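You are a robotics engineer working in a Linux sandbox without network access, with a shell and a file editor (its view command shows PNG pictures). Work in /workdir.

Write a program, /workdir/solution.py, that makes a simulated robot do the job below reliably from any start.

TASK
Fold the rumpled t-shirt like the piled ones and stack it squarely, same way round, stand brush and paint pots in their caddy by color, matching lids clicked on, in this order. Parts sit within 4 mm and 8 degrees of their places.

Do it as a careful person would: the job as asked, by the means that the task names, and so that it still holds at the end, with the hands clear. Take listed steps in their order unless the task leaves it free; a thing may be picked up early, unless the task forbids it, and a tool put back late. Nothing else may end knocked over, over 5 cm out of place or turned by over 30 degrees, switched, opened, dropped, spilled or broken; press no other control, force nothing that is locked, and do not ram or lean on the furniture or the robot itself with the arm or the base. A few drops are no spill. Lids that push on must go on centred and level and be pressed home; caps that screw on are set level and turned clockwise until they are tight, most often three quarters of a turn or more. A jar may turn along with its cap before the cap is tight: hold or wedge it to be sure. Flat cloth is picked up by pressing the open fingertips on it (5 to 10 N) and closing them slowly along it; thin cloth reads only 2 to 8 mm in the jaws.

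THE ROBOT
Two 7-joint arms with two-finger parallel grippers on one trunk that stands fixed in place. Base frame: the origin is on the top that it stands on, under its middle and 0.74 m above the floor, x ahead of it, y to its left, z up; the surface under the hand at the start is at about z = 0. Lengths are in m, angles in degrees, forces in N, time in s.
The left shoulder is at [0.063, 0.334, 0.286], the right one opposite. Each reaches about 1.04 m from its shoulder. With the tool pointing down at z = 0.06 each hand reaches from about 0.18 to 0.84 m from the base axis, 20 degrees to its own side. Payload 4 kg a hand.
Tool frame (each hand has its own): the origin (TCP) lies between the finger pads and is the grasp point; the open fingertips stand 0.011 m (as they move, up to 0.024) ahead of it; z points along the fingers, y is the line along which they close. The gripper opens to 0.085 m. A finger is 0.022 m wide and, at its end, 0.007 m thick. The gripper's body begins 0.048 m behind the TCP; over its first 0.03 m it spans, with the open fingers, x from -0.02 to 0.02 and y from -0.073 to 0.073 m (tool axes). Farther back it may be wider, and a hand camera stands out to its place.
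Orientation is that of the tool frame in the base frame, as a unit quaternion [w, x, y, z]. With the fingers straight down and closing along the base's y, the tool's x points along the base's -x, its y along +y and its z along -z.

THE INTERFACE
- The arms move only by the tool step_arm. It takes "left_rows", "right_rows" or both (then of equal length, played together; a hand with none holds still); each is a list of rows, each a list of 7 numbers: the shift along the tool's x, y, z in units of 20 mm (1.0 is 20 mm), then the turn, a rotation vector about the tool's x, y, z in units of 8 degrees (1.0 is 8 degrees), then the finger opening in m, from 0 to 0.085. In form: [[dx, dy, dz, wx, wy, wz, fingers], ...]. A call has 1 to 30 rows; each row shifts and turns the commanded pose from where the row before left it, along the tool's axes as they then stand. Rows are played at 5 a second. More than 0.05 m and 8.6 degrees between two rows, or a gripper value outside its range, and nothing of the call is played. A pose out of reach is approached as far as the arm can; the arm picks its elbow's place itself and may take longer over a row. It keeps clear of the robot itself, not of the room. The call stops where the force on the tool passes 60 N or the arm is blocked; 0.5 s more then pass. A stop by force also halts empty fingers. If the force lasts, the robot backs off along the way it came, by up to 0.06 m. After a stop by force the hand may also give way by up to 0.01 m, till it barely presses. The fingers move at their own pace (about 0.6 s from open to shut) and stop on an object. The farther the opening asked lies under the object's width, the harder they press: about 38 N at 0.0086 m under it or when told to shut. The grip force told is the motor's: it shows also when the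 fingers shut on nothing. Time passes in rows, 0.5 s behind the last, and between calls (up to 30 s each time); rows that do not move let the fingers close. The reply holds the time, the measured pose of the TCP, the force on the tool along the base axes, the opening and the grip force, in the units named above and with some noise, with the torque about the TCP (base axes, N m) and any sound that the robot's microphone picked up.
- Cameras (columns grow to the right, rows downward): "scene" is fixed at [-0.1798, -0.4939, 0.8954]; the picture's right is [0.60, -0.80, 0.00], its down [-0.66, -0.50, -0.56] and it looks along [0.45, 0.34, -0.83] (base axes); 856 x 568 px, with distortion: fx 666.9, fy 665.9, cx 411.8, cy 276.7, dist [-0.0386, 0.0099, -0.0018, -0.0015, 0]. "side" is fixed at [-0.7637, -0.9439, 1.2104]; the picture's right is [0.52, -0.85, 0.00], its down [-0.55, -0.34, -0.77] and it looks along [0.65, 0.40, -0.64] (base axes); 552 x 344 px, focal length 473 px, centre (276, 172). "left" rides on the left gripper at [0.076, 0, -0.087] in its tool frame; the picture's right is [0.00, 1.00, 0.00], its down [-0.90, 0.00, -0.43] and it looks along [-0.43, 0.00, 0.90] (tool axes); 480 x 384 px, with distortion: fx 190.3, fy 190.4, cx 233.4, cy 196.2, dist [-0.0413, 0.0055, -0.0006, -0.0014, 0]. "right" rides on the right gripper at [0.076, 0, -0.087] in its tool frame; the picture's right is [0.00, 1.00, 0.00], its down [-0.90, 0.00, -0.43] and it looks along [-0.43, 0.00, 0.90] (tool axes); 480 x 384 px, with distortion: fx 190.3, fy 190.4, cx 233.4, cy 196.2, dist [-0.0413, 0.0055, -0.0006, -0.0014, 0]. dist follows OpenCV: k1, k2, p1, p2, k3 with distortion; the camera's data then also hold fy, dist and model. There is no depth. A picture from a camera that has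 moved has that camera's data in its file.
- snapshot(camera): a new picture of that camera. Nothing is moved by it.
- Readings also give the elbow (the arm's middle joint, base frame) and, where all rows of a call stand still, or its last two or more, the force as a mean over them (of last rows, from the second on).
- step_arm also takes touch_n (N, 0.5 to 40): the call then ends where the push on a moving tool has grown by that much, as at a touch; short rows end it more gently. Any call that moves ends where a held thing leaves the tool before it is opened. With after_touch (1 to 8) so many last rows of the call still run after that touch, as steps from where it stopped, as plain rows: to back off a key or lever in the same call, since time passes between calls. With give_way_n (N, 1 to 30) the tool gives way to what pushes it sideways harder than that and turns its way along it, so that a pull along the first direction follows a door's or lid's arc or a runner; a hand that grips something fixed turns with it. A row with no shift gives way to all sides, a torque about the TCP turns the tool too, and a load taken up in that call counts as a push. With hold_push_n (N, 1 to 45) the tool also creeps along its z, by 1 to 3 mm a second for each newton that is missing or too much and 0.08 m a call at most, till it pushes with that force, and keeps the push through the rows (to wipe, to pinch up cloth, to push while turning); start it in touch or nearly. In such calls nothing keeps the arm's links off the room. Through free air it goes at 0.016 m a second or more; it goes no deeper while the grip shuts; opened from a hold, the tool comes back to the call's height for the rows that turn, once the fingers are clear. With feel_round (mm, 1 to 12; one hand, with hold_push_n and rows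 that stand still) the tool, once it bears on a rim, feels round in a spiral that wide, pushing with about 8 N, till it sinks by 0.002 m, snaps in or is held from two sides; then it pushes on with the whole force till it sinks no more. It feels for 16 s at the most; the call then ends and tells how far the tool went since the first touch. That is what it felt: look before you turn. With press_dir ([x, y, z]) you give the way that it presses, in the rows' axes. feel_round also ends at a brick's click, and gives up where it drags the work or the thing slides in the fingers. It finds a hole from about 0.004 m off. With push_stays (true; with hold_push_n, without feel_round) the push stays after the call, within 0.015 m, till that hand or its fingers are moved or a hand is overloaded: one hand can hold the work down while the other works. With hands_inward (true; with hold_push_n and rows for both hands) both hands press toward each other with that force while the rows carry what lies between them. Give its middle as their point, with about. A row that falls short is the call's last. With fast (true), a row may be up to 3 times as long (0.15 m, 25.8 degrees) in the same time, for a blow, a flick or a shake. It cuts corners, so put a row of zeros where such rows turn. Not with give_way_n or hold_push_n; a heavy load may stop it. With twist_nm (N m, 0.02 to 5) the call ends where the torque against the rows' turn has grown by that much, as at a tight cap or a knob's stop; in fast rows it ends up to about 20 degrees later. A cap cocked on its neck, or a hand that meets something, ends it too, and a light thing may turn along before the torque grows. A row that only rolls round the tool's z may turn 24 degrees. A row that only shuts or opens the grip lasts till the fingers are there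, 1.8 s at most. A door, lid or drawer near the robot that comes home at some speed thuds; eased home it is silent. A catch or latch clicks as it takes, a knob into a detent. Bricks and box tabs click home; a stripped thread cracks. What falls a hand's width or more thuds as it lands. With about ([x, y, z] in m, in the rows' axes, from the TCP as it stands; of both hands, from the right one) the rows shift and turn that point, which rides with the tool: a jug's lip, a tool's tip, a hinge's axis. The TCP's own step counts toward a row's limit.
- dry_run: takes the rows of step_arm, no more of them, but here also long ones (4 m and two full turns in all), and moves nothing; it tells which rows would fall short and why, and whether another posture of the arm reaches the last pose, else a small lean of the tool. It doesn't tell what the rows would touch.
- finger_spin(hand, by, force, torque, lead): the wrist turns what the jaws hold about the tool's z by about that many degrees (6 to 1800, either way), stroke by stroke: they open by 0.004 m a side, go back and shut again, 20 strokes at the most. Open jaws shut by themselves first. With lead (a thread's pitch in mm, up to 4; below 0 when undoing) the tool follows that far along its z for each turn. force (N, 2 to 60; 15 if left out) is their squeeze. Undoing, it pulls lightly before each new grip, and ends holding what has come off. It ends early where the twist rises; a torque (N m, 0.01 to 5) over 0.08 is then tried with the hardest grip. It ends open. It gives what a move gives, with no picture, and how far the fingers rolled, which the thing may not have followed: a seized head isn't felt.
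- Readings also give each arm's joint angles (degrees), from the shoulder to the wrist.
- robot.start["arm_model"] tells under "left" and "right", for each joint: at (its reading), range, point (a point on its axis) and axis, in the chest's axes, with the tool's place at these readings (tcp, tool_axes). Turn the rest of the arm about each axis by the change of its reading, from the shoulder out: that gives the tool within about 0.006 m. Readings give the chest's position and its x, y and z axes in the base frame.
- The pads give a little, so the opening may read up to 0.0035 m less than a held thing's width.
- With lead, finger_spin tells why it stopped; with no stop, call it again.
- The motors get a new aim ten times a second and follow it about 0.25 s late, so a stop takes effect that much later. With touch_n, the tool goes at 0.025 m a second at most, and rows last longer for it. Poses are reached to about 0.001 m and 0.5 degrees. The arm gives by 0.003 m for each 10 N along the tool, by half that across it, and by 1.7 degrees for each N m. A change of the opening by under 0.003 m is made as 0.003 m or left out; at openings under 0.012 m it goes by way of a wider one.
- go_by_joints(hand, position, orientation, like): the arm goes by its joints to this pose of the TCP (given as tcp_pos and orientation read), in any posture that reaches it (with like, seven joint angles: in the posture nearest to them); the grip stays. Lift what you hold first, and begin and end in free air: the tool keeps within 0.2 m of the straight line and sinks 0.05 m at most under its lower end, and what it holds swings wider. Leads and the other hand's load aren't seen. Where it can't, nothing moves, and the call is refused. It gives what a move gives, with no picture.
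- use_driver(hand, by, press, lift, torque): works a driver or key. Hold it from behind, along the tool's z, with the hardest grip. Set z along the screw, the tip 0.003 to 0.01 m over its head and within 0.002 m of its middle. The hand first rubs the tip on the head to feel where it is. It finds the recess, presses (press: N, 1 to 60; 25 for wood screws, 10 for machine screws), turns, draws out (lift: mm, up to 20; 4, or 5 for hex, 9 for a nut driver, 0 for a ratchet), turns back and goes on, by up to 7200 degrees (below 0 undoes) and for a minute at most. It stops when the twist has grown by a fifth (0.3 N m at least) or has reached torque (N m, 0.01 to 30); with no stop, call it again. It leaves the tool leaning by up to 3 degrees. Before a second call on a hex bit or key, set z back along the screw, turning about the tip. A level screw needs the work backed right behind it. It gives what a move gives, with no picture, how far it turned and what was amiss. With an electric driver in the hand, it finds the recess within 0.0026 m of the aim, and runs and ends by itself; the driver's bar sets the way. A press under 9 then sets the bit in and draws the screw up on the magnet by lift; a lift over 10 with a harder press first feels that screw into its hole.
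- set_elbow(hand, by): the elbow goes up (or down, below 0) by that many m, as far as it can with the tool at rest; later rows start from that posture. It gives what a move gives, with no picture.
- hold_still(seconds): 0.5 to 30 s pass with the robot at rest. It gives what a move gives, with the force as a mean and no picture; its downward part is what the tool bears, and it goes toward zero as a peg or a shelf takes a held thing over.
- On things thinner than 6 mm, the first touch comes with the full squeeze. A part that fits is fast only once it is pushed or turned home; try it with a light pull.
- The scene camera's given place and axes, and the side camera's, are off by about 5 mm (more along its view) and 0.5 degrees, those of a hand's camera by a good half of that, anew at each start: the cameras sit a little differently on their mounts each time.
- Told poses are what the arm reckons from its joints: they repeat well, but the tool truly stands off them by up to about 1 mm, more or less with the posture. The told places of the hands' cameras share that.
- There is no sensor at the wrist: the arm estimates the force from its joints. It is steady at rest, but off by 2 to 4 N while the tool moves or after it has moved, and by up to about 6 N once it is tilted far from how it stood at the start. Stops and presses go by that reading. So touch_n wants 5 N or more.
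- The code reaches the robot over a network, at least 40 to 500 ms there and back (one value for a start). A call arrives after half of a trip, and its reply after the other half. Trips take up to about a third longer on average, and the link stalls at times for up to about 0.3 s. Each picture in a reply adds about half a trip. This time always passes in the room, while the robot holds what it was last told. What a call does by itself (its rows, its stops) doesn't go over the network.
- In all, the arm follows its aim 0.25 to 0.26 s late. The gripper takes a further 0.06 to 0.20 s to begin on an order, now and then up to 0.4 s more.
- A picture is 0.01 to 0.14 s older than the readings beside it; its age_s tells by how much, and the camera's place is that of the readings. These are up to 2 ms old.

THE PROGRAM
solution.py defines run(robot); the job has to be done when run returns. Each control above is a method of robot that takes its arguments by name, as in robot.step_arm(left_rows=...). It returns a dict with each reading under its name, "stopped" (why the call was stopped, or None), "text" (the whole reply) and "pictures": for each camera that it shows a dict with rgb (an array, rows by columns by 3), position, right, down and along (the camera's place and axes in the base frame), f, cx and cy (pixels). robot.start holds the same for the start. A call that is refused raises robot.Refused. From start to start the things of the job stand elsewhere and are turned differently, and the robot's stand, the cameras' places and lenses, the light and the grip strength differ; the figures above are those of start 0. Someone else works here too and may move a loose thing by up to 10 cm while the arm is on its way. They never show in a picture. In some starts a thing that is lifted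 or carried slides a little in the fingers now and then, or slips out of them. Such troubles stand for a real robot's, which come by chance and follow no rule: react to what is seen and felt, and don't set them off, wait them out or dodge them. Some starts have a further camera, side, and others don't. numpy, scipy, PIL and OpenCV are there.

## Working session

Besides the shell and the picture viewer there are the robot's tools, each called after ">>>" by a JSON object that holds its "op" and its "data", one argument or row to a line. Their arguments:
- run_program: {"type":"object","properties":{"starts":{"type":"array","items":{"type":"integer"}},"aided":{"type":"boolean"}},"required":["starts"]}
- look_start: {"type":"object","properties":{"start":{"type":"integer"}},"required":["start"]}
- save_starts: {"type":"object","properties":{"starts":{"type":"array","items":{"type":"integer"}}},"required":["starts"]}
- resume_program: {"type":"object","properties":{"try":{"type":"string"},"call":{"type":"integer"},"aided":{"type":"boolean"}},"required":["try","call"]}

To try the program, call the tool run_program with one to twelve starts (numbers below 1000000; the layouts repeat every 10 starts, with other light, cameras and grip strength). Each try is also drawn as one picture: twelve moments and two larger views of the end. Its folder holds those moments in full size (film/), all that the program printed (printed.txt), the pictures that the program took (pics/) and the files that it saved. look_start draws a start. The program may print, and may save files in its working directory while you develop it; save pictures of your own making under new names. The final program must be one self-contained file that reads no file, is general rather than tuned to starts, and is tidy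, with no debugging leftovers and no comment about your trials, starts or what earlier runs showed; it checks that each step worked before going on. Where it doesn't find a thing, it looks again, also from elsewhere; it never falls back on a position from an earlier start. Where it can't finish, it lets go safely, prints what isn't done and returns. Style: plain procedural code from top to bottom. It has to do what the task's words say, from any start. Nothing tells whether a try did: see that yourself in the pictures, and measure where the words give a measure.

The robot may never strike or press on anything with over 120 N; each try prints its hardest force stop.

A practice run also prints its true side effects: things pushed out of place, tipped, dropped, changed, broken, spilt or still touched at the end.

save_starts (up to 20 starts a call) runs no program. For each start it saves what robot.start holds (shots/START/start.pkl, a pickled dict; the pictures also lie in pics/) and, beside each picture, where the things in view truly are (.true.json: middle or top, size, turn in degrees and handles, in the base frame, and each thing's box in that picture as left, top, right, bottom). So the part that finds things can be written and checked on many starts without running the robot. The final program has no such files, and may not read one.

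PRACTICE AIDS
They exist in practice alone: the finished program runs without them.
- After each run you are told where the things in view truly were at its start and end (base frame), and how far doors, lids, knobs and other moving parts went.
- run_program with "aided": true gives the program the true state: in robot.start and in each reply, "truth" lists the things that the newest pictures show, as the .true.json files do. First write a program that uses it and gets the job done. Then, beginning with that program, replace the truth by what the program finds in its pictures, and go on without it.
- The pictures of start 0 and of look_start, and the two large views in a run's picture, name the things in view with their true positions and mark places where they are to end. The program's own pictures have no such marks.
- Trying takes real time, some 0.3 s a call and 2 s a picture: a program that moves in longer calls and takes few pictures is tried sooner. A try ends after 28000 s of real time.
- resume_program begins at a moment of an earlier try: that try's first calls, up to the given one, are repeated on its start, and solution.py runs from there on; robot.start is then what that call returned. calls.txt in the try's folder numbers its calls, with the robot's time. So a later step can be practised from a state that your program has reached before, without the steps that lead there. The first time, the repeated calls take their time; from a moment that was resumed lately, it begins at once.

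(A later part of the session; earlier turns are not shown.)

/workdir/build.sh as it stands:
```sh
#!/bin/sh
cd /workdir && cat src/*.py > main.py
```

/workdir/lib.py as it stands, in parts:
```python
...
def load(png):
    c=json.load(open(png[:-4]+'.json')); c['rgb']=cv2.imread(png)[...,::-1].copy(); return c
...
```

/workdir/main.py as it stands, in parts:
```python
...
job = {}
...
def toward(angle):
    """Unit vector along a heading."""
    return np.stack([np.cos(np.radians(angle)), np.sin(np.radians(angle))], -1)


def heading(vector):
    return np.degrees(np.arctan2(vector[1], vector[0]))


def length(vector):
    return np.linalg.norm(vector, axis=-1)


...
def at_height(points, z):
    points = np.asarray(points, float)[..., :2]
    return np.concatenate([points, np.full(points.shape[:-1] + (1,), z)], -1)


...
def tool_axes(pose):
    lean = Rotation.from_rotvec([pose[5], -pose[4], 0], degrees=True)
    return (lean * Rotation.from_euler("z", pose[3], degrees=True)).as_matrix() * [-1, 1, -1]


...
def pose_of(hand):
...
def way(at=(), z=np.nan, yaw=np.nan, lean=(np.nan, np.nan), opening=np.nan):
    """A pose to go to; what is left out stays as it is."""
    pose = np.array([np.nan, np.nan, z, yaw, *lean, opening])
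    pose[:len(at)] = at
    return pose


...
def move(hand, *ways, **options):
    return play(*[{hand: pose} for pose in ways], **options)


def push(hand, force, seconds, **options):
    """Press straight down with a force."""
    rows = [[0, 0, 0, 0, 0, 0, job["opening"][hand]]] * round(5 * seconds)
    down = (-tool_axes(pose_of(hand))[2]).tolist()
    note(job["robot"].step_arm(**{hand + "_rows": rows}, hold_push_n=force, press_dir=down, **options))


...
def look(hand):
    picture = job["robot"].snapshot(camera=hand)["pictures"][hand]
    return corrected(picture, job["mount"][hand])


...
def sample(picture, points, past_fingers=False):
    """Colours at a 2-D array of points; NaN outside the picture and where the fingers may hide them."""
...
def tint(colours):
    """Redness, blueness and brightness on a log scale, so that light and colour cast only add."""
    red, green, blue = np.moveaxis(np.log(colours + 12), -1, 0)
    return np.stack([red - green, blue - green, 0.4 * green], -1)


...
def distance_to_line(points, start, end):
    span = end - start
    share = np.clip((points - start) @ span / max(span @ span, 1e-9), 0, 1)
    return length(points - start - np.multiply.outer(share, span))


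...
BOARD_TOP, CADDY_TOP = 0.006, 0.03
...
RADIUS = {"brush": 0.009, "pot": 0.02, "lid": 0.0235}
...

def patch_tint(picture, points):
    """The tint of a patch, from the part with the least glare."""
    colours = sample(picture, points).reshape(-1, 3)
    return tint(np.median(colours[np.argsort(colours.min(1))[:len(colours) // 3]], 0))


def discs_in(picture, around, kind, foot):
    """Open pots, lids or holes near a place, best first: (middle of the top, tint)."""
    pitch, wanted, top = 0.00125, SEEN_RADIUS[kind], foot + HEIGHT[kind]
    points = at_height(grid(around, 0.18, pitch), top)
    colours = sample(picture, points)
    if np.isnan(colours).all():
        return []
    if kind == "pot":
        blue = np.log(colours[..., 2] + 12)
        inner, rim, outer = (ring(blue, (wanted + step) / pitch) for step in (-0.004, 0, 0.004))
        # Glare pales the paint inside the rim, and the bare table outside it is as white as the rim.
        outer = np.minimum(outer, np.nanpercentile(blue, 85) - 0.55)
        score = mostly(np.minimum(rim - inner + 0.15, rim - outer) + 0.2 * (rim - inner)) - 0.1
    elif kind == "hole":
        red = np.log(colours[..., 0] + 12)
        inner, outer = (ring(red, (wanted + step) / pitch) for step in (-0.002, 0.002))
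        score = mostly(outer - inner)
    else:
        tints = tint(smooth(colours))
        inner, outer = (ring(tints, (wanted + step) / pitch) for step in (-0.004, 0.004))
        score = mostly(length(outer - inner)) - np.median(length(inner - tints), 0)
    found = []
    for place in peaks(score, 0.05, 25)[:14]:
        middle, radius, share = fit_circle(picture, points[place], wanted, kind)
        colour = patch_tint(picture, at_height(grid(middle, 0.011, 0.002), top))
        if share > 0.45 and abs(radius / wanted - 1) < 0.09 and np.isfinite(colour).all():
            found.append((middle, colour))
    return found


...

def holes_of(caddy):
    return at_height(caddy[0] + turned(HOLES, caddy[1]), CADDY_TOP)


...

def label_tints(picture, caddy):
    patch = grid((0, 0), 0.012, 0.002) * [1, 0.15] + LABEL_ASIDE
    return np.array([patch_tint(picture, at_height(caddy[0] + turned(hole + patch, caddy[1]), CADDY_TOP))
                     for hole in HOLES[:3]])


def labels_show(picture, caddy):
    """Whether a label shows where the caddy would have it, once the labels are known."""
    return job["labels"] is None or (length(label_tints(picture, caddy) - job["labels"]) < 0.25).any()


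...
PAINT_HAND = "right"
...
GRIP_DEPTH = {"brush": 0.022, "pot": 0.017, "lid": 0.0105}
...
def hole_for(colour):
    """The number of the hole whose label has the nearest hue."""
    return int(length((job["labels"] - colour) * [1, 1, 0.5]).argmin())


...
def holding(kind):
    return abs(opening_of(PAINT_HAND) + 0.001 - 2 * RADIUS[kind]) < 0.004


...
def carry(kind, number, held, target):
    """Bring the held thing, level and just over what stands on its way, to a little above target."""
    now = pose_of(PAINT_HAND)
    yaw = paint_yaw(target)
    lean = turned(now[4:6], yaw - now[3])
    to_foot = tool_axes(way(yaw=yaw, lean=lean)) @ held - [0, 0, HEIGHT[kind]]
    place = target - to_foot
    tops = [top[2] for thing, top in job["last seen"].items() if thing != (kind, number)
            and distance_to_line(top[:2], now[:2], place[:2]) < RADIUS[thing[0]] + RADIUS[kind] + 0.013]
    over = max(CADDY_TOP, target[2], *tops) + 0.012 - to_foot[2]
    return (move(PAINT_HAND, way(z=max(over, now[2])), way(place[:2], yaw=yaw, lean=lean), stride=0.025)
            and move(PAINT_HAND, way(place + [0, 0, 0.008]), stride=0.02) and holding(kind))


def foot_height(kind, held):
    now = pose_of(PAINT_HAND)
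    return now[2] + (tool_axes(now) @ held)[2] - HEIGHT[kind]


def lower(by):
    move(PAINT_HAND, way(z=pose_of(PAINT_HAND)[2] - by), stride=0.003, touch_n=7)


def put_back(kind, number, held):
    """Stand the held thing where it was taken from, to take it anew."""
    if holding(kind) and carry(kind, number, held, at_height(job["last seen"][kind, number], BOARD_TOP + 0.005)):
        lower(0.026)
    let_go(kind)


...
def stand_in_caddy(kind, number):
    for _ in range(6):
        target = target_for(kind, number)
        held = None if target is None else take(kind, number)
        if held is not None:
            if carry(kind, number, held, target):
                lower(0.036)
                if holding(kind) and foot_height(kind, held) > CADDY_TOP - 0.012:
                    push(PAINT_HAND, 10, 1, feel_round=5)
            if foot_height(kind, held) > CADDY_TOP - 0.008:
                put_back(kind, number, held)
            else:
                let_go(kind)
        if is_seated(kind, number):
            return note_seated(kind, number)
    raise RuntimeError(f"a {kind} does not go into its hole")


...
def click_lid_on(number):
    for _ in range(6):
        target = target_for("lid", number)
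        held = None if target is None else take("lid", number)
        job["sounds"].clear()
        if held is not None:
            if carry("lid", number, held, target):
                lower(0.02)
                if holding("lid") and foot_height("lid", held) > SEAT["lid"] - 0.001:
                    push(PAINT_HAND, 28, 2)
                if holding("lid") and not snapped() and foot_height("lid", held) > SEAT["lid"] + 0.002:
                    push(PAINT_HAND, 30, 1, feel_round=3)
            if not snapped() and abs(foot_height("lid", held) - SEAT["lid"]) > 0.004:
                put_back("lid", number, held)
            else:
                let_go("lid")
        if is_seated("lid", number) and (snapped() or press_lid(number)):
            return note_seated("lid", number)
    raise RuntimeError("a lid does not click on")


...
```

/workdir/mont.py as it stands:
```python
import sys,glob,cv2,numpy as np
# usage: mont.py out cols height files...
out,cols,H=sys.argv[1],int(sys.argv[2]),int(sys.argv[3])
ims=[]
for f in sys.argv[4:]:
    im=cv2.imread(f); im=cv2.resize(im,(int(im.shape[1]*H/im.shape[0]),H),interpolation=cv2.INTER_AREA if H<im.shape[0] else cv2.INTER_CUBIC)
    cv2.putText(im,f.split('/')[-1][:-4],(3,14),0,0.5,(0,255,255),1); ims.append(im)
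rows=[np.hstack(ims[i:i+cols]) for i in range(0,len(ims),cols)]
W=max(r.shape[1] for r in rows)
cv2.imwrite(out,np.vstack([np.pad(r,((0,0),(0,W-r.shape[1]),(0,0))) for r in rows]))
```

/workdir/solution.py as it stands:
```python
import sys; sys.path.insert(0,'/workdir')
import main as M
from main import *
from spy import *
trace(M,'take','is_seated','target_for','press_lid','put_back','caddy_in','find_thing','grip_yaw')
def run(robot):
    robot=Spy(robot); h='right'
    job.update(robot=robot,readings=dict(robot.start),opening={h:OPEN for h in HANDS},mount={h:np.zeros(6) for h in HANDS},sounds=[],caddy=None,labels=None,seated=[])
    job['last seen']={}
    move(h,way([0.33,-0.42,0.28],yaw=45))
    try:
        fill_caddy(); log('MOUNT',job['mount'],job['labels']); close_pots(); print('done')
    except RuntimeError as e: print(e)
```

```bash
cd /workdir; python - <<'E'
import re
f='src/c_paint_see.py'; s=open(f).read()
s=s.replace('''def patch_tint(picture, points):
    """The tint of a patch, from the part with the least glare."""
    colours = sample(picture, points).reshape(-1, 3)
    return tint(np.median(colours[np.argsort(colours.min(1))[:len(colours) // 3]], 0))
''','''def patch_colour(picture, points):
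    """The colour of a patch, from the part with the least glare."""
    colours = sample(picture, points).reshape(-1, 3)
    return np.median(colours[np.argsort(colours.min(1))[:len(colours) // 3]], 0)
''')
s=s.replace('patch_tint','patch_colour').replace('(middle of the top, tint)','(middle of the top, colour)')
s=s.replace('def label_tints','def label_colours').replace('(length(label_tints(picture, caddy) - job["labels"]) < 0.25).any()','(length(tint(label_colours(picture, caddy)) - tint(job["labels"])) < 0.25).any()')
s=s.replace('''def holes_of(caddy):''','''def slide_in(picture, kind, top):
    """How far a held pot or brush has slid down from where its top was, by the edges of its top."""
    slides = np.arange(-0.003, 0.021, 0.0005)
    away = heading(top - picture["position"])

    def tints(angle, inset):
        edge = top[:2] + toward(angle + np.arange(-20, 21, 5)) * (RADIUS[kind] - inset)
        return tint(sample(picture, np.array([at_height(edge, top[2] - slide) for slide in slides]), True).mean(1))

    if kind == "brush":
        step = (tints(away, 0.002) - tints(away, -0.002))[:, 0]
    else:
        step = sum((tints(angle, 0.001) - tints(angle, 0.005))[:, 1:] @ [1, 2.5] for angle in (away, away + 180))
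    return slides[np.nan_to_num(step).argmax()]


def holes_of(caddy):''')
open(f,'w').write(s)
f='src/d_paint_do.py'; s=open(f).read()
s=s.replace('label_tints','label_colours')
s=s.replace('''    """The number of the hole whose label has the nearest hue."""
    return int(length((job["labels"] - colour) * [1, 1, 0.5]).argmin())''','''    """The number of the hole whose label has the nearest hue. Glare only adds grey, and shade only scales."""
    hues = [label - label.mean() for label in job["labels"]]
    return int(np.argmin([distance_to_line(colour - colour.mean(), 0.55 * hue, 1.2 * hue) for hue in hues]))''')
s=s.replace('''    over = max(CADDY_TOP, target[2], *tops) + 0.012 - to_foot[2]
''','''    over = max(CADDY_TOP, target[2], *tops) + GRIP_DEPTH[kind] + 0.003 - to_foot[2]
''')
s=s.replace('''    return (move(PAINT_HAND, way(z=max(over, now[2])), way(place[:2], yaw=yaw, lean=lean), stride=0.025)
            and move(PAINT_HAND, way(place + [0, 0, 0.008]), stride=0.02) and holding(kind))
''','''    return (move(PAINT_HAND, way(z=max(over, now[2] + 0.02)), way(place[:2], yaw=yaw, lean=lean), stride=0.025)
            and move(PAINT_HAND, way(place + [0, 0, GRIP_DEPTH[kind]]), stride=0.02) and holding(kind))
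''')
s=s.replace('''def lower(by):
    move(PAINT_HAND, way(z=pose_of(PAINT_HAND)[2] - by), stride=0.003, touch_n=7)
''','''def after_slide(kind, held):
    """Where the held thing's top is in the tool's axes by now."""
    now = pose_of(PAINT_HAND)
    axes = tool_axes(now)
    return held - axes[2] * slide_in(look(PAINT_HAND), kind, now[:3] + axes @ held)


def lower(by):
    move(PAINT_HAND, way(z=pose_of(PAINT_HAND)[2] - by), stride=0.004, touch_n=7)
''')
s=s.replace('''        lower(0.026)
''','''        lower(GRIP_DEPTH[kind] + 0.018)
''')
s=s.replace('''                lower(0.036)
                if holding(kind) and foot_height(kind, held) > CADDY_TOP - 0.012:
                    push(PAINT_HAND, 10, 1, feel_round=5)
''','''                lower(GRIP_DEPTH[kind] + 0.028)
                held = after_slide(kind, held)
''')
s=s.replace("                lower(0.02)\n","                lower(GRIP_DEPTH['lid'] + 0.012)\n".replace("'",'"'))
open(f,'w').write(s)
E
./build.sh; sed -i "s/'find_thing','grip_yaw')/'find_thing','slide_in')/" solution.py; python - <<'E'
import pickle,numpy as np,collections
import main as M
out=pickle.load(open('/workdir/v/col.pkl','rb')); bad=0;n=0
for s in set(o[0] for o in out):
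    L=[[o[3] for o in out if o[:3]==(s,'label',j)] for j in range(3)]
    for k in range(min(map(len,L))):
        M.job['labels']=np.array([l[k] for l in L])
        for o in out:
            if o[0]==s and o[1]!='label':
                n+=1
                if M.hole_for(o[3])!=o[2]: bad+=1; print(o,M.job['labels'].tolist())
print(n,bad)
E
```

```text
5701 0
```

>>> {"op": "run_program", "data": {
  "starts": [2,5,23,27,29,34],
  "aided": true
}}

```text
start 2: the program ran to its end; ended at 175 s after 134 calls; force stops 0; side effects: none; picture: runs/019_start2/film.png
truly, at the start (base frame, m): purple t-shirt middle [0.069, -0.169, 0.032], its own corners (two of the hem, then the upper outer ends) [[0.023, -0.251, 0.004], [0.091, -0.201, 0.001], [0.172, -0.167, 0.003], [-0.018, -0.134, 0.009]], the middle of its top edge [0.094, -0.082, 0.01], 22% lying open; orange paint pot middle [0.293, -0.506, 0.028], turned -45.0 degrees; black paint pot middle [0.344, -0.556, 0.028], turned -45.0 degrees; green paint pot middle [0.243, -0.455, 0.028], turned -45.0 degrees; stencil brush middle [0.202, -0.598, 0.042], turned -45.0 degrees; orange pot lid middle [0.299, -0.607, 0.012], turned -45.0 degrees; black pot lid middle [0.192, -0.5, 0.012], turned -45.0 degrees; green pot lid middle [0.245, -0.554, 0.012], turned -45.0 degrees; orange napkin middle [0.666, -0.219, 0.014], its own corners [[0.731, -0.228, 0.001], [0.711, -0.136, 0.004], [0.562, -0.237, 0.001], [0.702, -0.329, 0.001]], 34% lying open; paint board middle [0.286, -0.513, 0.003], turned -45.0 degrees
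truly, at the end (base frame, m): purple t-shirt middle [0.069, -0.169, 0.032], its own corners (two of the hem, then the upper outer ends) [[0.023, -0.251, 0.004], [0.091, -0.201, 0.001], [0.172, -0.167, 0.003], [-0.018, -0.134, 0.009]], the middle of its top edge [0.094, -0.082, 0.01], 22% lying open; orange paint pot middle [0.31, -0.384, 0.034], turned -54.0 degrees; black paint pot middle [0.349, -0.424, 0.034], turned -46.0 degrees; green paint pot middle [0.389, -0.464, 0.034], turned -46.0 degrees; stencil brush middle [0.423, -0.5, 0.046], turned -27.0 degrees; orange pot lid middle [0.31, -0.384, 0.055], turned -41.0 degrees; black pot lid middle [0.349, -0.424, 0.055], turned -36.0 degrees; green pot lid middle [0.389, -0.464, 0.055], turned -40.0 degrees; paint caddy middle [0.358, -0.442, 0.018], turned -45.0 degrees; paint board middle [0.287, -0.513, 0.003], turned -45.0 degrees; orange napkin middle [0.666, -0.219, 0.014], its own corners [[0.731, -0.228, 0.001], [0.711, -0.136, 0.004], [0.562, -0.237, 0.001], [0.702, -0.329, 0.001]], 34% lying open
done

start 5: the program ran to its end; ended at 189 s after 126 calls; force stops 0; side effects: none; picture: runs/019_start5/film.png
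truly, at the start (base frame, m): purple t-shirt middle [0.14, -0.099, 0.032], its own corners (two of the hem, then the upper outer ends) [[0.094, -0.18, 0.004], [0.162, -0.13, 0.001], [0.242, -0.096, 0.003], [0.052, -0.063, 0.009]], the middle of its top edge [0.165, -0.012, 0.01], 22% lying open; orange paint pot middle [0.364, -0.435, 0.028], turned -45.0 degrees; black paint pot middle [0.415, -0.486, 0.028], turned -45.0 degrees; green paint pot middle [0.313, -0.384, 0.028], turned -45.0 degrees; stencil brush middle [0.272, -0.527, 0.042], turned -45.0 degrees; orange pot lid middle [0.37, -0.537, 0.012], turned -45.0 degrees; black pot lid middle [0.262, -0.429, 0.012], turned -45.0 degrees; green pot lid middle [0.316, -0.483, 0.012], turned -45.0 degrees; paint board middle [0.357, -0.442, 0.003], turned -45.0 degrees; paint caddy middle [0.428, -0.371, 0.018], turned -45.0 degrees
truly, at the end (base frame, m): purple t-shirt middle [0.14, -0.099, 0.032], its own corners (two of the hem, then the upper outer ends) [[0.094, -0.18, 0.004], [0.162, -0.13, 0.001], [0.242, -0.096, 0.003], [0.052, -0.063, 0.009]], the middle of its top edge [0.165, -0.012, 0.01], 22% lying open; orange paint pot middle [0.38, -0.315, 0.034], turned -44.0 degrees; black paint pot middle [0.419, -0.355, 0.034], turned -44.0 degrees; green paint pot middle [0.459, -0.394, 0.034], turned -43.0 degrees; stencil brush middle [0.493, -0.429, 0.046], turned -37.0 degrees; orange pot lid middle [0.38, -0.315, 0.055], turned -41.0 degrees; black pot lid middle [0.419, -0.355, 0.055], turned -42.0 degrees; green pot lid middle [0.459, -0.394, 0.055], turned -41.0 degrees; paint caddy middle [0.429, -0.372, 0.018], turned -45.0 degrees; paint board middle [0.358, -0.442, 0.003], turned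 -45.0 degrees; orange napkin middle [0.737, -0.148, 0.014], its own corners [[0.801, -0.157, 0.001], [0.782, -0.065, 0.004], [0.633, -0.167, 0.001], [0.773, -0.258, 0.001]], 34% lying open
done

start 23: the program ran to its end; ended at 156 s after 120 calls; force stops 0; side effects: none; picture: runs/019_start23/film.png
truly, at the start (base frame, m): purple t-shirt middle [0.14, -0.169, 0.032], its own corners (two of the hem, then the upper outer ends) [[0.094, -0.251, 0.004], [0.162, -0.201, 0.001], [0.242, -0.167, 0.003], [0.052, -0.134, 0.009]], the middle of its top edge [0.165, -0.082, 0.01], 22% lying open; orange paint pot middle [0.364, -0.506, 0.028], turned -45.0 degrees; black paint pot middle [0.415, -0.556, 0.028], turned -45.0 degrees; green paint pot middle [0.313, -0.455, 0.028], turned -45.0 degrees; stencil brush middle [0.272, -0.598, 0.042], turned -45.0 degrees; orange pot lid middle [0.37, -0.607, 0.012], turned -45.0 degrees; black pot lid middle [0.262, -0.5, 0.012], turned -45.0 degrees; green pot lid middle [0.316, -0.554, 0.012], turned -45.0 degrees; paint board middle [0.357, -0.513, 0.003], turned -45.0 degrees; paint caddy middle [0.428, -0.442, 0.018], turned -45.0 degrees
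truly, at the end (base frame, m): purple t-shirt middle [0.14, -0.169, 0.032], its own corners (two of the hem, then the upper outer ends) [[0.094, -0.251, 0.004], [0.162, -0.201, 0.001], [0.242, -0.167, 0.003], [0.052, -0.134, 0.009]], the middle of its top edge [0.165, -0.082, 0.01], 22% lying open; orange paint pot middle [0.382, -0.384, 0.034], turned -46.0 degrees; black paint pot middle [0.421, -0.425, 0.034], turned -46.0 degrees; green paint pot middle [0.46, -0.464, 0.034], turned -47.0 degrees; stencil brush middle [0.494, -0.499, 0.046], turned -37.0 degrees; orange pot lid middle [0.382, -0.384, 0.055], turned -48.0 degrees; black pot lid middle [0.421, -0.425, 0.055], turned -48.0 degrees; green pot lid middle [0.46, -0.464, 0.055], turned -49.0 degrees; paint caddy middle [0.43, -0.443, 0.018], turned -45.0 degrees; paint board middle [0.358, -0.513, 0.003], turned -45.0 degrees; orange napkin middle [0.737, -0.219, 0.014], its own corners [[0.801, -0.228, 0.001], [0.782, -0.136, 0.004], [0.633, -0.237, 0.001], [0.773, -0.329, 0.001]], 34% lying open
done

start 27: the program ran to its end; ended at 159 s after 120 calls; force stops 0; side effects: none; picture: runs/019_start27/film.png
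truly, at the start (base frame, m): purple t-shirt middle [0.069, -0.169, 0.032], its own corners (two of the hem, then the upper outer ends) [[0.023, -0.251, 0.004], [0.091, -0.201, 0.001], [0.172, -0.167, 0.003], [-0.018, -0.134, 0.009]], the middle of its top edge [0.094, -0.082, 0.01], 22% lying open; orange paint pot middle [0.293, -0.506, 0.028], turned -45.0 degrees; black paint pot middle [0.344, -0.556, 0.028], turned -45.0 degrees; green paint pot middle [0.243, -0.455, 0.028], turned -45.0 degrees; stencil brush middle [0.202, -0.598, 0.042], turned -45.0 degrees; orange pot lid middle [0.299, -0.607, 0.012], turned -45.0 degrees; black pot lid middle [0.192, -0.5, 0.012], turned -45.0 degrees; green pot lid middle [0.245, -0.554, 0.012], turned -45.0 degrees; paint board middle [0.286, -0.513, 0.003], turned -45.0 degrees; paint caddy middle [0.357, -0.442, 0.018], turned -45.0 degrees
truly, at the end (base frame, m): purple t-shirt middle [0.069, -0.169, 0.032], its own corners (two of the hem, then the upper outer ends) [[0.023, -0.251, 0.004], [0.091, -0.201, 0.001], [0.172, -0.167, 0.003], [-0.018, -0.134, 0.009]], the middle of its top edge [0.094, -0.082, 0.01], 22% lying open; orange paint pot middle [0.31, -0.384, 0.034], turned -46.0 degrees; black paint pot middle [0.349, -0.423, 0.034], turned -45.0 degrees; green paint pot middle [0.389, -0.463, 0.034], turned -46.0 degrees; stencil brush middle [0.424, -0.497, 0.046], turned -25.0 degrees; orange pot lid middle [0.31, -0.384, 0.055], turned -40.0 degrees; black pot lid middle [0.349, -0.423, 0.055], turned -36.0 degrees; green pot lid middle [0.389, -0.463, 0.055], turned -39.0 degrees; paint caddy middle [0.359, -0.442, 0.018], turned -45.0 degrees; paint board middle [0.287, -0.513, 0.003],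 turned -45.0 degrees; orange napkin middle [0.666, -0.219, 0.014], its own corners [[0.731, -0.228, 0.001], [0.711, -0.136, 0.004], [0.562, -0.237, 0.001], [0.702, -0.329, 0.001]], 34% lying open
done

start 29: the program ran to its end; ended at 166 s after 120 calls; force stops 0; side effects: none; picture: runs/019_start29/film.png
truly, at the start (base frame, m): purple t-shirt middle [0.069, -0.169, 0.032], its own corners (two of the hem, then the upper outer ends) [[0.023, -0.251, 0.004], [0.091, -0.201, 0.001], [0.172, -0.167, 0.003], [-0.018, -0.134, 0.009]], the middle of its top edge [0.094, -0.082, 0.01], 22% lying open; orange paint pot middle [0.293, -0.506, 0.028], turned -45.0 degrees; black paint pot middle [0.344, -0.556, 0.028], turned -45.0 degrees; green paint pot middle [0.243, -0.455, 0.028], turned -45.0 degrees; stencil brush middle [0.202, -0.598, 0.042], turned -45.0 degrees; orange pot lid middle [0.299, -0.607, 0.012], turned -45.0 degrees; black pot lid middle [0.192, -0.5, 0.012], turned -45.0 degrees; green pot lid middle [0.245, -0.554, 0.012], turned -45.0 degrees; paint board middle [0.286, -0.513, 0.003], turned -45.0 degrees
truly, at the end (base frame, m): purple t-shirt middle [0.069, -0.169, 0.032], its own corners (two of the hem, then the upper outer ends) [[0.023, -0.251, 0.004], [0.091, -0.201, 0.001], [0.172, -0.167, 0.003], [-0.018, -0.134, 0.009]], the middle of its top edge [0.094, -0.082, 0.01], 22% lying open; orange paint pot middle [0.311, -0.385, 0.034], turned -45.0 degrees; black paint pot middle [0.351, -0.424, 0.034], turned -45.0 degrees; green paint pot middle [0.39, -0.464, 0.034], turned -45.0 degrees; stencil brush middle [0.424, -0.499, 0.046], turned -26.0 degrees; orange pot lid middle [0.311, -0.385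, 0.055], turned -40.0 degrees; black pot lid middle [0.351, -0.424, 0.055], turned -37.0 degrees; green pot lid middle [0.39, -0.464, 0.055], turned -38.0 degrees; paint caddy middle [0.359, -0.442, 0.018], turned -45.0 degrees; paint board middle [0.287, -0.513, 0.003], turned -45.0 degrees; orange napkin middle [0.666, -0.219, 0.014], its own corners [[0.731, -0.228, 0.001], [0.711, -0.136, 0.004], [0.562, -0.237, 0.001], [0.702, -0.329, 0.001]], 34% lying open
done

start 34: the program ran to its end; ended at 165 s after 120 calls; force stops 0; side effects: none; picture: runs/019_start34/film.png
truly, at the start (base frame, m): purple t-shirt middle [0.14, -0.169, 0.032], its own corners (two of the hem, then the upper outer ends) [[0.094, -0.251, 0.004], [0.162, -0.201, 0.001], [0.242, -0.167, 0.003], [0.052, -0.134, 0.009]], the middle of its top edge [0.165, -0.082, 0.01], 22% lying open; orange paint pot middle [0.364, -0.506, 0.028], turned -45.0 degrees; black paint pot middle [0.415, -0.556, 0.028], turned -45.0 degrees; green paint pot middle [0.313, -0.455, 0.028], turned -45.0 degrees; stencil brush middle [0.272, -0.598, 0.042], turned -45.0 degrees; orange pot lid middle [0.37, -0.607, 0.012], turned -45.0 degrees; black pot lid middle [0.262, -0.5, 0.012], turned -45.0 degrees; green pot lid middle [0.316, -0.554, 0.012], turned -45.0 degrees; paint board middle [0.357, -0.513, 0.003], turned -45.0 degrees
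truly, at the end (base frame, m): purple t-shirt middle [0.14, -0.169, 0.032], its own corners (two of the hem, then the upper outer ends) [[0.094, -0.251, 0.004], [0.162, -0.201, 0.001], [0.242, -0.167, 0.003], [0.052, -0.134, 0.009]], the middle of its top edge [0.165, -0.082, 0.01], 22% lying open; orange paint pot middle [0.382, -0.384, 0.034], turned -43.0 degrees; black paint pot middle [0.421, -0.425, 0.034], turned -46.0 degrees; green paint pot middle [0.46, -0.465, 0.034], turned -46.0 degrees; stencil brush middle [0.494, -0.5, 0.046], turned -37.0 degrees; orange pot lid middle [0.382, -0.384, 0.055], turned -46.0 degrees; black pot lid middle [0.421, -0.425, 0.055], turned -45.0 degrees; green pot lid middle [0.46, -0.465, 0.055], turned -45.0 degrees; paint caddy middle [0.43, -0.442, 0.018], turned -45.0 degrees; paint board middle [0.358, -0.513, 0.003], turned -45.0 degrees; orange napkin middle [0.737, -0.219, 0.014], its own corners [[0.801, -0.228, 0.001], [0.782, -0.136, 0.004], [0.633, -0.237, 0.001], [0.773, -0.329, 0.001]], 34% lying open
done
```

```bash
cd /workdir; for s in 2 5 23 27 29 34; do echo == $s; grep -h "SLIDE_IN\|left the tool\|PUT_BACK\|thud\|False\|-> None" runs/019_start$s/log.txt | cut -c1-200| sed 's/SLIDE_IN <pic>//' | awk '{printf "%s | ", $0} END {print ""}' | sed 's/\[[^]]*\] ->/->/g'; done
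```

```text
== 2
 brush -> 0.0025 | #38 t=52.7 rt=82  r[0.3021, -0.4384, 0.1] F[0.8, -1.5, 0.9] o=0.0/13.5 STOP stopped in row 5 (right hand): the held thing left the tool  | PUT_BACK pot 0 -> None | IS_SEATED pot 0 -> False |  pot -> 0.0000 |  pot -> -0.0010 |  pot -> 0.0000 | 
== 5
 brush -> 0.0030 |  pot -> -0.0010 |  pot -> 0.0005 |  pot -> -0.0005 | 
== 23
 brush -> 0.0030 |  pot -> -0.0010 |  pot -> -0.0005 |  pot -> -0.0010 | 
== 27
 brush -> 0.0035 |  pot -> -0.0005 |  pot -> 0.0005 |  pot -> 0.0005 | 
== 29
 brush -> 0.0025 |  pot -> -0.0005 |  pot -> 0.0005 |  pot -> 0.0000 | 
== 34
 brush -> 0.0020 |  pot -> 0.0005 |  pot -> -0.0005 |  pot -> -0.0010 | 
```

```bash
cd /workdir; for r in 005_start6 006_start6 007_start6 008_start6 010_start6 012_start6 013_start6; do echo $r: $(ls runs/$r/pics/*.png | xargs -n1 basename | tr '\n' ' '); done; cat runs/006_start6/solution.py; cat runs/007_start6/solution.py; cat runs/008_start6/solution.py
```

```text
005_start6: 000_left.png 000_right.png 000_scene.png 000_side.png 014_scene.png 015_side.png 017_scene.png 018_side.png 021_left.png 022_scene.png 023_side.png
006_start6: 000_left.png 000_right.png 000_scene.png 000_side.png 007_scene.png 008_side.png 011_side.png 015_side.png 017_side.png 021_left.png 022_scene.png 023_side.png 025_left.png
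007_start6: 027_left.png 028_left.png 034_side.png 038_left.png 039_scene.png
008_start6: 028_left.png 029_left.png 034_left.png 035_right.png 036_scene.png 041_left.png
010_start6: 042_left.png 047_scene.png 050_scene.png 056_left.png 057_scene.png
012_start6: 061_scene.png 068_scene.png 070_scene.png 072_left.png 073_scene.png
013_start6: 075_scene.png 080_scene.png 082_scene.png 085_left.png 087_scene.png
import sys; sys.path.insert(0,'/workdir')
from dev import *
def uv(u,v,z=None):
    p=[(u+v)/2**.5,(v-u)/2**.5]
    return p if z is None else p+[z]
def run(robot):
    init(robot); k=startno()
    t=shirt(); a=np.array(t['own_corners'][2]); b=np.array(t['own_corners'][3])
    path({'right':W([0.42,-0.3,0.25],180,0.05),'left':W([b[0]+0.06,b[1],0.25],0 ,0.05)})
    path({'right':W([a[0]-0.01,a[1],0.15]),'left':W([b[0]+0.012,b[1],0.15],0)})
    pinch({'left':b+[0.012,0,0],'right':a-[0.01,0,0]})
    path({'left':W([0.15,-0.05,0.3]),'right':W([0.38,-0.15,0.3])},{'left':W(uv(0.07,0.12,0.42),yaw=45),'right':W(uv(0.44,0.12,0.42),yaw=225)})
    snap('scene');snap('side');shirt()
    for u in (0.46,0.48):
        move('right',uv(u,0.12)); hold(0.5); snap('side'); shirt()
    path({'left':W(uv(0.07,0.07,0.37)),'right':W(uv(0.48,0.07,0.37))},{'left':W(uv(0.07,0.42,0.035)),'right':W(uv(0.48,0.42,0.035))})
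    snap('side');shirt()
    path({'left':W(g=0.04),'right':W(g=0.04)})
    path({'left':W(z=0.15),'right':W(z=0.15)},{'left':W(uv(0.27,0.28,0.3),45,0.085),'right':W([0.45,-0.4,0.3],180,0.085)})
    snap('left');snap('scene');snap('side');shirt()
    move('left',uv(0.27,0.25,0.15),lean=-20*dirv(45))
    snap('left')
import sys; sys.path.insert(0,'/workdir')
from dev import *
def run(robot):
    init(robot); snap('left')
    t=shirt(); a=np.array(t['own_corners'][0])[:2]; b=np.array(t['own_corners'][1])[:2]
    a=a+uv(0.015,0.015); b=b+uv(-0.015,0.015)
    path({'left':W([*a,0.12],45,0.05,lean=[0,0]),'right':W([*b,0.12],225,0.05)})
    pinch({'left':a,'right':b})
    d=np.linalg.norm(a-b)/2-0.005
    path({'left':W(uv(0.29-d,0.25,0.25)),'right':W(uv(0.29+d,0.25,0.25))},{'left':W(uv(0.29-d,0.14,0.42)),'right':W(uv(0.29+d,0.14,0.42))})
    snap('side');shirt()
    path({'left':W(uv(0.29-d,0.10,0.38)),'right':W(uv(0.29+d,0.10,0.38))},{'left':W(uv(0.29-d,0.47,0.032)),'right':W(uv(0.29+d,0.47,0.032))})
    path({'left':W(g=0.04),'right':W(g=0.04),'n':2},{'left':W(z=0.15),'right':W(z=0.15)},{'left':W(uv(0.29,0.33,0.3),45,0.085),'right':W([0.45,-0.4,0.3],200,0.085)})
    snap('left');snap('scene');shirt()
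import sys; sys.path.insert(0,'/workdir')
from dev import *
def run(robot):
    init(robot); log('wall',time.time()); snap('left')
    t=shirt(); a=np.array(t['own_corners'][0])[:2]; b=np.array(t['own_corners'][1])[:2]
    k=runno()%2
    if k==0:
        a=a+uv(0.013,0.012); b=b+uv(-0.013,0.012)
        path({'left':W([*a,0.1],135,0.03,lean=[0,0]),'right':W([*b,0.1],135,0.03)})
        pinch2({'left':a,'right':b}); end=-20*dirv(45)
    else:
        a=a+uv(0.012,0.008); b=b+uv(-0.012,0.008)
        path({'left':W([*a,0.1],45,0.035,lean=[0,0]),'right':W([*b,0.1],225,0.035)})
        pinch2({'left':a,'right':b},g=0.035,lean=25*dirv(45)); end=-25*dirv(45)
    d=np.linalg.norm(a-b)/2-0.003
    path({'left':W(z=0.06),'right':W(z=0.06),'n':3})
    snap('left');snap('right');snap('scene')
    path({'left':W(uv(0.29-d,0.25,0.25),lean=[0,0]),'right':W(uv(0.29+d,0.25,0.25),lean=[0,0])},{'left':W(uv(0.29-d,0.14,0.42)),'right':W(uv(0.29+d,0.14,0.42))},
    {'left':W(uv(0.29-d,0.07,0.38)),'right':W(uv(0.29+d,0.07,0.38))},{'left':W(uv(0.29-d,0.45,0.032),lean=end*0.5),'right':W(uv(0.29+d,0.45,0.032),lean=end*0.5)})
    path({'left':W(g=0.03),'right':W(g=0.03),'n':1},{'left':W(uv(0.29-d,0.47,0.07)),'right':W(uv(0.29+d,0.47,0.07))},{'left':W(uv(0.29,0.33,0.3),45,0.085,[0,0]),'right':W([0.45,-0.4,0.3],200,0.085,[0,0])})
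    snap('left');shirt(); log('wall',time.time())
```

```bash
cd /workdir; python mont.py v/a.png 4 340 runs/006_start6/pics/{000_scene,007_scene}.png runs/006_start6/pics/{021_left,025_left}.png  runs/007_start6/pics/038_left.png runs/008_start6/pics/041_left.png runs/010_start6/pics/056_left.png runs/012_start6/pics/072_left.png runs/013_start6/pics/085_left.png runs/013_start6/pics/{080,087}_scene.png runs/006_start6/pics/015_side.png; cat runs/010_start6/solution.py runs/012_start6/solution.py runs/013_start6/solution.py
```

```text
import sys; sys.path.insert(0,'/workdir')
from dev import *
def run(robot):
    init(robot); log('wall',time.time())
    c=0.2995; f=c+0.087
    a=uv(0.432,0.465); b=uv(0.502,0.192)
    path({'left':W([*a,0.1],45,0.03),'right':W([*b,0.1],225,0.03)})
    pinch3({'left':a,'right':b})
    path(*arc({'left':(a,uv(2*f-0.432-0.01,0.465)),'right':(b,uv(2*f-0.502-0.01,0.192))},lean=25*dirv(-45)))
    snap('scene')
    path({'left':W(g=0.025),'right':W(g=0.025)},{'left':W(z=0.1,lean=[0,0]),'right':W(z=0.1,lean=[0,0])})
    f=c-0.087
    a=uv(0.167,0.465); b=uv(0.132,0.175)
    path({'left':W([*a,0.1],45,0.03),'right':W([*b,0.1],225,0.03)})
    snap('scene')
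    pinch3({'left':a,'right':b})
    path(*arc({'left':(a,uv(2*f-0.167+0.01,0.465)),'right':(b,uv(2*f-0.132+0.01,0.175))}))
    path({'left':W(g=0.025),'right':W(g=0.025)},{'left':W(z=0.1,lean=[0,0]),'right':W(z=0.1,lean=[0,0])},{'left':W(uv(0.29,0.3,0.3),45,0.085,[0,0]),'right':W([0.45,-0.4,0.3],200,0.085,[0,0])})
    snap('left');snap('scene');shirt(); log('wall',time.time())
import sys; sys.path.insert(0,'/workdir')
from dev import *
def run(robot):
    init(robot); log('wall',time.time())
    a=uv(0.232,0.481); b=uv(0.365,0.481)
    L=8*dirv(-45)
    path({'left':W([*uv(0.2,0.45),0.12],45,0.035,L),'right':W([*uv(0.42,0.45),0.12],225,0.035,-L)})
    path({'left':W([*a,0.07]),'right':W([*b,0.07])})
    pinch3({'left':a,'right':b},g=0.035)
    w=arc({'left':(a,uv(0.222,0.115)),'right':(b,uv(0.355,0.115))},n=14,hf=0.75,zend=0.022)
    for x in w:
        for h in x: x[h][4:6]=np.nan
    path(*w[:7]); snap('scene'); path(*w[7:]); snap('scene')
    path({'left':W(g=0.03),'right':W(g=0.03)},{'left':W(z=0.1),'right':W(z=0.1)},{'left':W(uv(0.29,0.22,0.2),45,0.085,[0,0]),'right':W([0.45,-0.4,0.3],200,0.085,[0,0])})
    snap('left');snap('scene');shirt(); log('wall',time.time())
import sys; sys.path.insert(0,'/workdir')
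from dev import *
def run(robot):
    init(robot); log('wall',time.time())
    a=uv(0.291,0.236)
    path({'left':W([*a,0.09],135,0.05)})
    pinch3({'left':a},g=0.05)
    path({'left':W(uv(0.291,0.23,0.06)),'n':2},{'left':W(uv(0.291,0.19,0.17))},{'left':W(uv(0.291,0.2,0.26))},{'left':W(uv(0.291,0.33,0.26))},step=0.025)
    snap('scene')
    path({'left':W(uv(0.291,0.33,0.21))},{'left':W(uv(0.291,0.24,0.13))},step=0.02)
    snap('scene')
    path({'left':W(uv(0.291,0.14,0.04))},step=0.02)
    path({'left':W(g=0.05)},{'left':W(z=0.1)},{'left':W(uv(0.29,0.24,0.2),45,0.085,[0,0])})
    snap('left');snap('scene');shirt(); log('wall',time.time())
```

View /workdir/v/a.png

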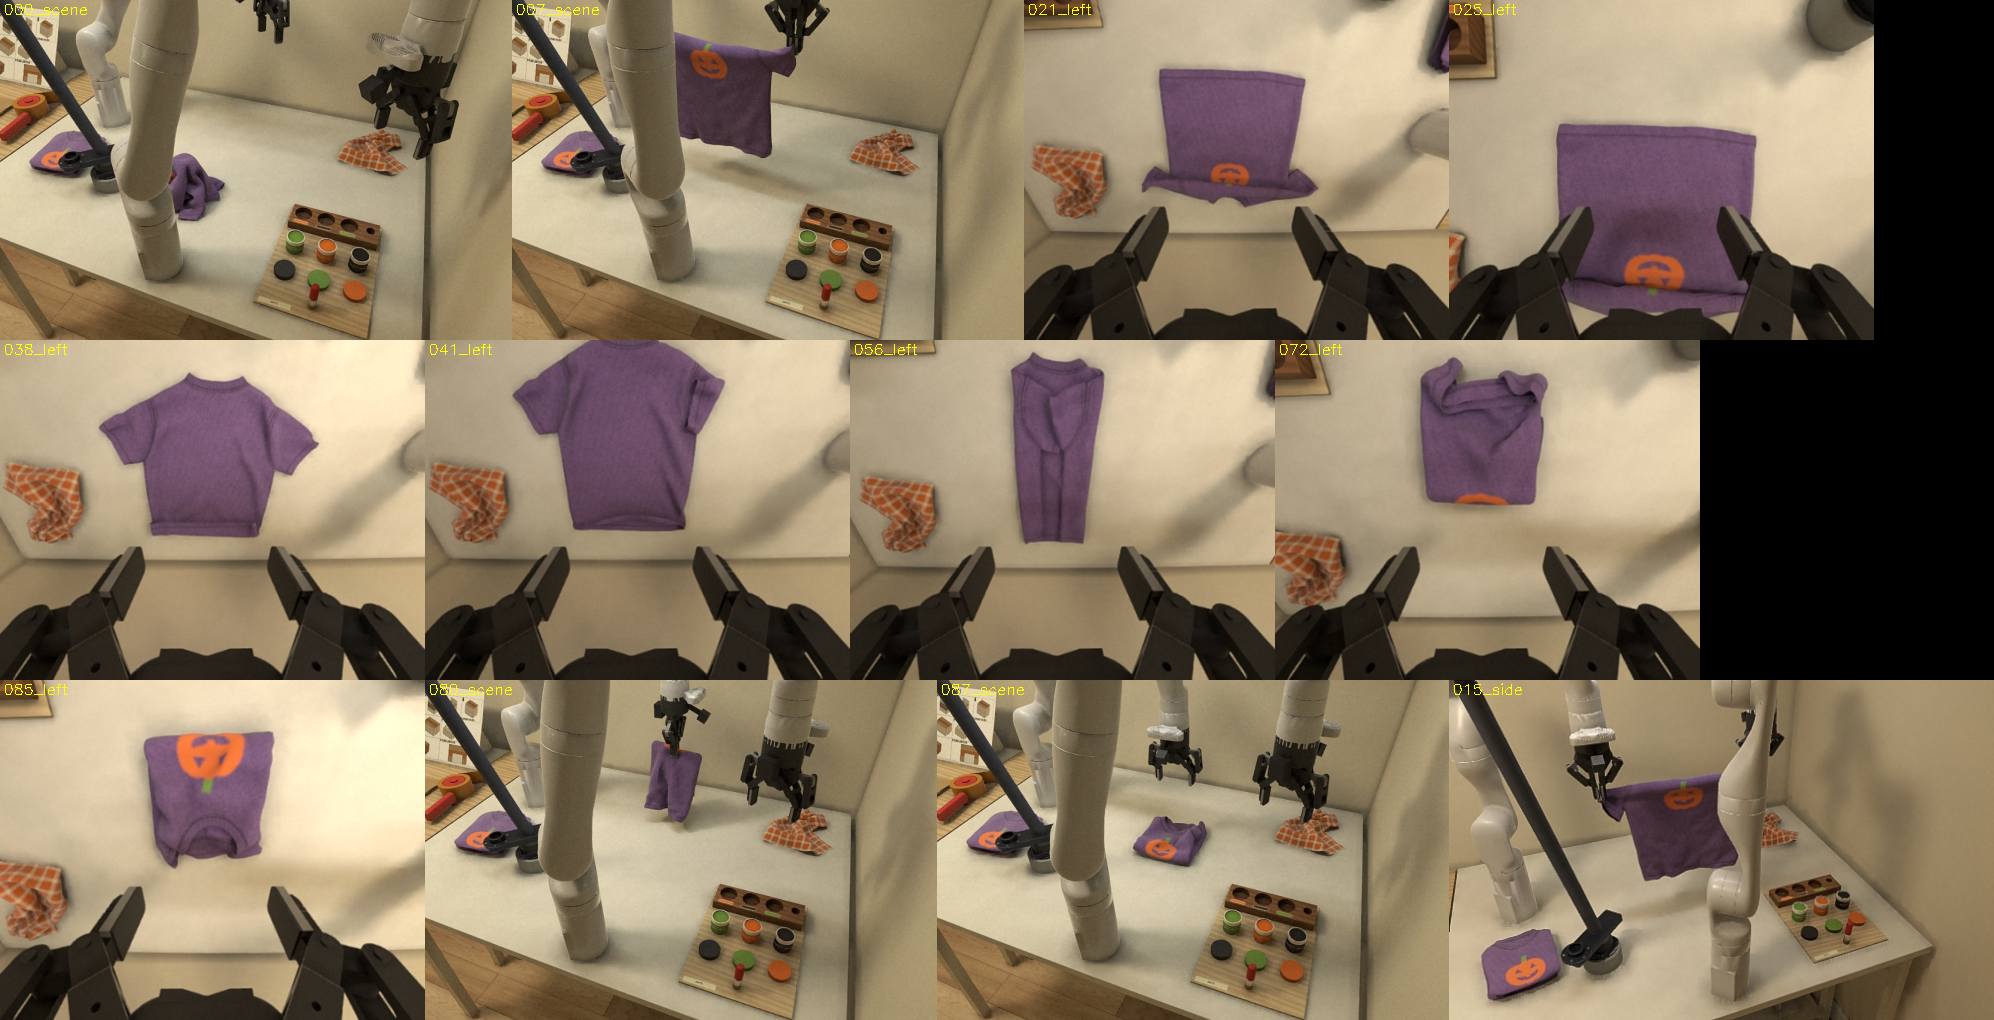

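```bash
cd /workdir; for r in 006 012 013; do grep -v SHIRT runs/${r}_start6/log.txt | sed 's/ q \[.*//; s/err \[[^]]*\] [0-9]*//' | cut -c1-130 | head -16; done; grep SHIRT runs/013_start6/log.txt | cut -c1-500; python - <<'E'
import json
for t in json.load(open('/workdir/shots/6/pics/000_scene.true.json')):
    if 'shirt' in t['name']: print(t)
E
```

```text
#1 t=5.2 rt=6 l [ 0.147 -0.098  0.25 ] y0  F [-2.1, -3.2, 0.4] o 0.0503 0.0
#1 t=5.2 rt=6 r [ 0.419 -0.299  0.251] y180  F [0.3, -1.0, -0.3] o 0.0503 0.1
#2 t=7.5 rt=4 l [ 0.1   -0.099  0.15 ] y0  F [-1.0, -2.9, 2.7] o 0.0503 0.1
#2 t=7.5 rt=4 r [ 0.268 -0.132  0.15 ] y180  F [1.3, 0.5, 0.3] o 0.0503 0.0
#3 t=15.6 rt=73 l [ 0.1   -0.102  0.027] y0  F [-0.4, -4.9, 6.6] o 0.0059 5.7
#3 t=15.6 rt=73 r [ 0.269 -0.131  0.026] y180  F [1.3, 0.4, 5.4] o 0.0044 6.2
#4 t=19.1 rt=36 l [0.135 0.037 0.417] y45  F [-2.0, -2.9, -1.4] o 0.0033 19.5
#4 t=19.1 rt=36 r [ 0.395 -0.224  0.419] y225  F [0.8, 1.5, -4.1] o 0.0044 5.9
#7 t=20.7 rt=6 r [ 0.41  -0.24   0.419] y225  F [0.2, 0.6, -1.5] o 0.0044 6.4
#10 t=23.6 rt=10 r [ 0.424 -0.255  0.418] y225  F [-0.8, 1.4, -1.0] o 0.0037 19.5
#13 t=28.9 rt=36 l [0.344 0.246 0.035] y45  F [0.7, -5.2, 0.7] o 0.0033 20.4
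#13 t=28.9 rt=36 r [ 0.636 -0.043  0.033] y225  F [0.4, 2.6, -1.1] o 0.0037 19.9
#15 t=30.5 rt=11 l [0.343 0.248 0.035] y45  F [0.6, -4.0, -0.2] o 0.0403 0.1
#15 t=30.5 rt=11 r [ 0.637 -0.045  0.034] y225  F [2.6, -0.3, -1.2] o 0.0396 0.0
#16 t=34.1 rt=12 l [0.39  0.006 0.3  ] y45  F [0.6, -2.6, -2.1] o 0.0851 0.0
#16 t=34.1 rt=12 r [ 0.45  -0.401  0.299] y180  F [-0.2, 0.1, 0.4] o 0.0851 0.1
wall 1798349230.1832662
#1 t=95.3 rt=6 l [0.46  0.176 0.12 ] y45  F [-1.0, -3.5, -0.6] o 0.0352 0.0
#1 t=95.3 rt=6 r [0.616 0.019 0.122] y225  F [2.1, 0.3, -0.9] o 0.0348 0.1
#2 t=96.7 rt=2 l [0.505 0.176 0.07 ] y45  F [-0.7, -1.3, -0.4] o 0.0352 0.0
#2 t=96.7 rt=2 r [0.598 0.082 0.069] y225  F [3.4, 0.3, -1.5] o 0.0348 0.0
#3 t=99.0 rt=21 l [0.505 0.175 0.026] y45  F [-1.8, -2.7, 5.4] o 0.0052 12.5
#3 t=99.0 rt=21 r [0.598 0.083 0.027] y225  F [2.9, 0.9, 4.2] o 0.0033 19.4
#4 t=102.3 rt=35 l [0.371 0.051 0.17 ] y45  F [0.3, -1.9, -0.1] o 0.0052 12.4
#4 t=102.3 rt=35 r [ 0.466 -0.043  0.17 ] y225  F [1.6, 0.2, -0.2] o 0.0033 19.6
#6 t=104.9 rt=23 l [ 0.238 -0.075  0.045] y45  F [0.2, -2.1, -0.6] o 0.0052 12.9
#6 t=104.9 rt=23 r [ 0.332 -0.17   0.045] y225  F [1.9, -1.4, 1.2] o 0.0033 20.3
#8 t=108.7 rt=24 l [ 0.361 -0.05   0.201] y45  F [-1.2, -3.3, -0.3] o 0.0851 0.1
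#8 t=108.7 rt=24 r [ 0.451 -0.4    0.301] y200  F [2.5, 0.5, 0.9] o 0.0851 0.1
wall 1798349351.847438
wall 1798349528.184874
#1 t=112.4 rt=3 l [ 0.373 -0.039  0.09 ] y135  F [0.4, -3.7, -0.5] o 0.0503 0.0
#2 t=115.2 rt=28 l [ 0.374 -0.042  0.031] y135  F [-1.5, -3.3, 13.5] o 0.007 12.5
#3 t=120.1 rt=35 l [0.436 0.028 0.254] y135  F [-0.2, -3.4, -0.3] o 0.0067 11.8
#5 t=123.2 rt=17 l [ 0.375 -0.037  0.13 ] y135  F [-0.9, -4.3, -0.4] o 0.0067 11.7
#7 t=125.6 rt=16 l [ 0.306 -0.106  0.04 ] y135  F [-0.5, -1.2, -0.4] o 0.007 11.8
#8 t=129.8 rt=14 l [ 0.374 -0.035  0.2  ] y45  F [-1.5, -6.2, -0.8] o 0.0847 0.1
wall 1798349649.3516808
  SHIRT {'centre': [0.339, -0.065, 0.015], 'top_z': 0.048, 'own_corners': [[0.387, 0.04, 0.007], [0.464, -0.021, 0.022], [0.32, -0.044, 0.011], [0.355, -0.074, 0.017]], 'lies_open': 0.28, 'neck': [0.395, -0.006, 0.01]}Traceback (most recent call last):
  File "<stdin>", line 3, in <module>
TypeError: string indices must be integers, not 'str'
```

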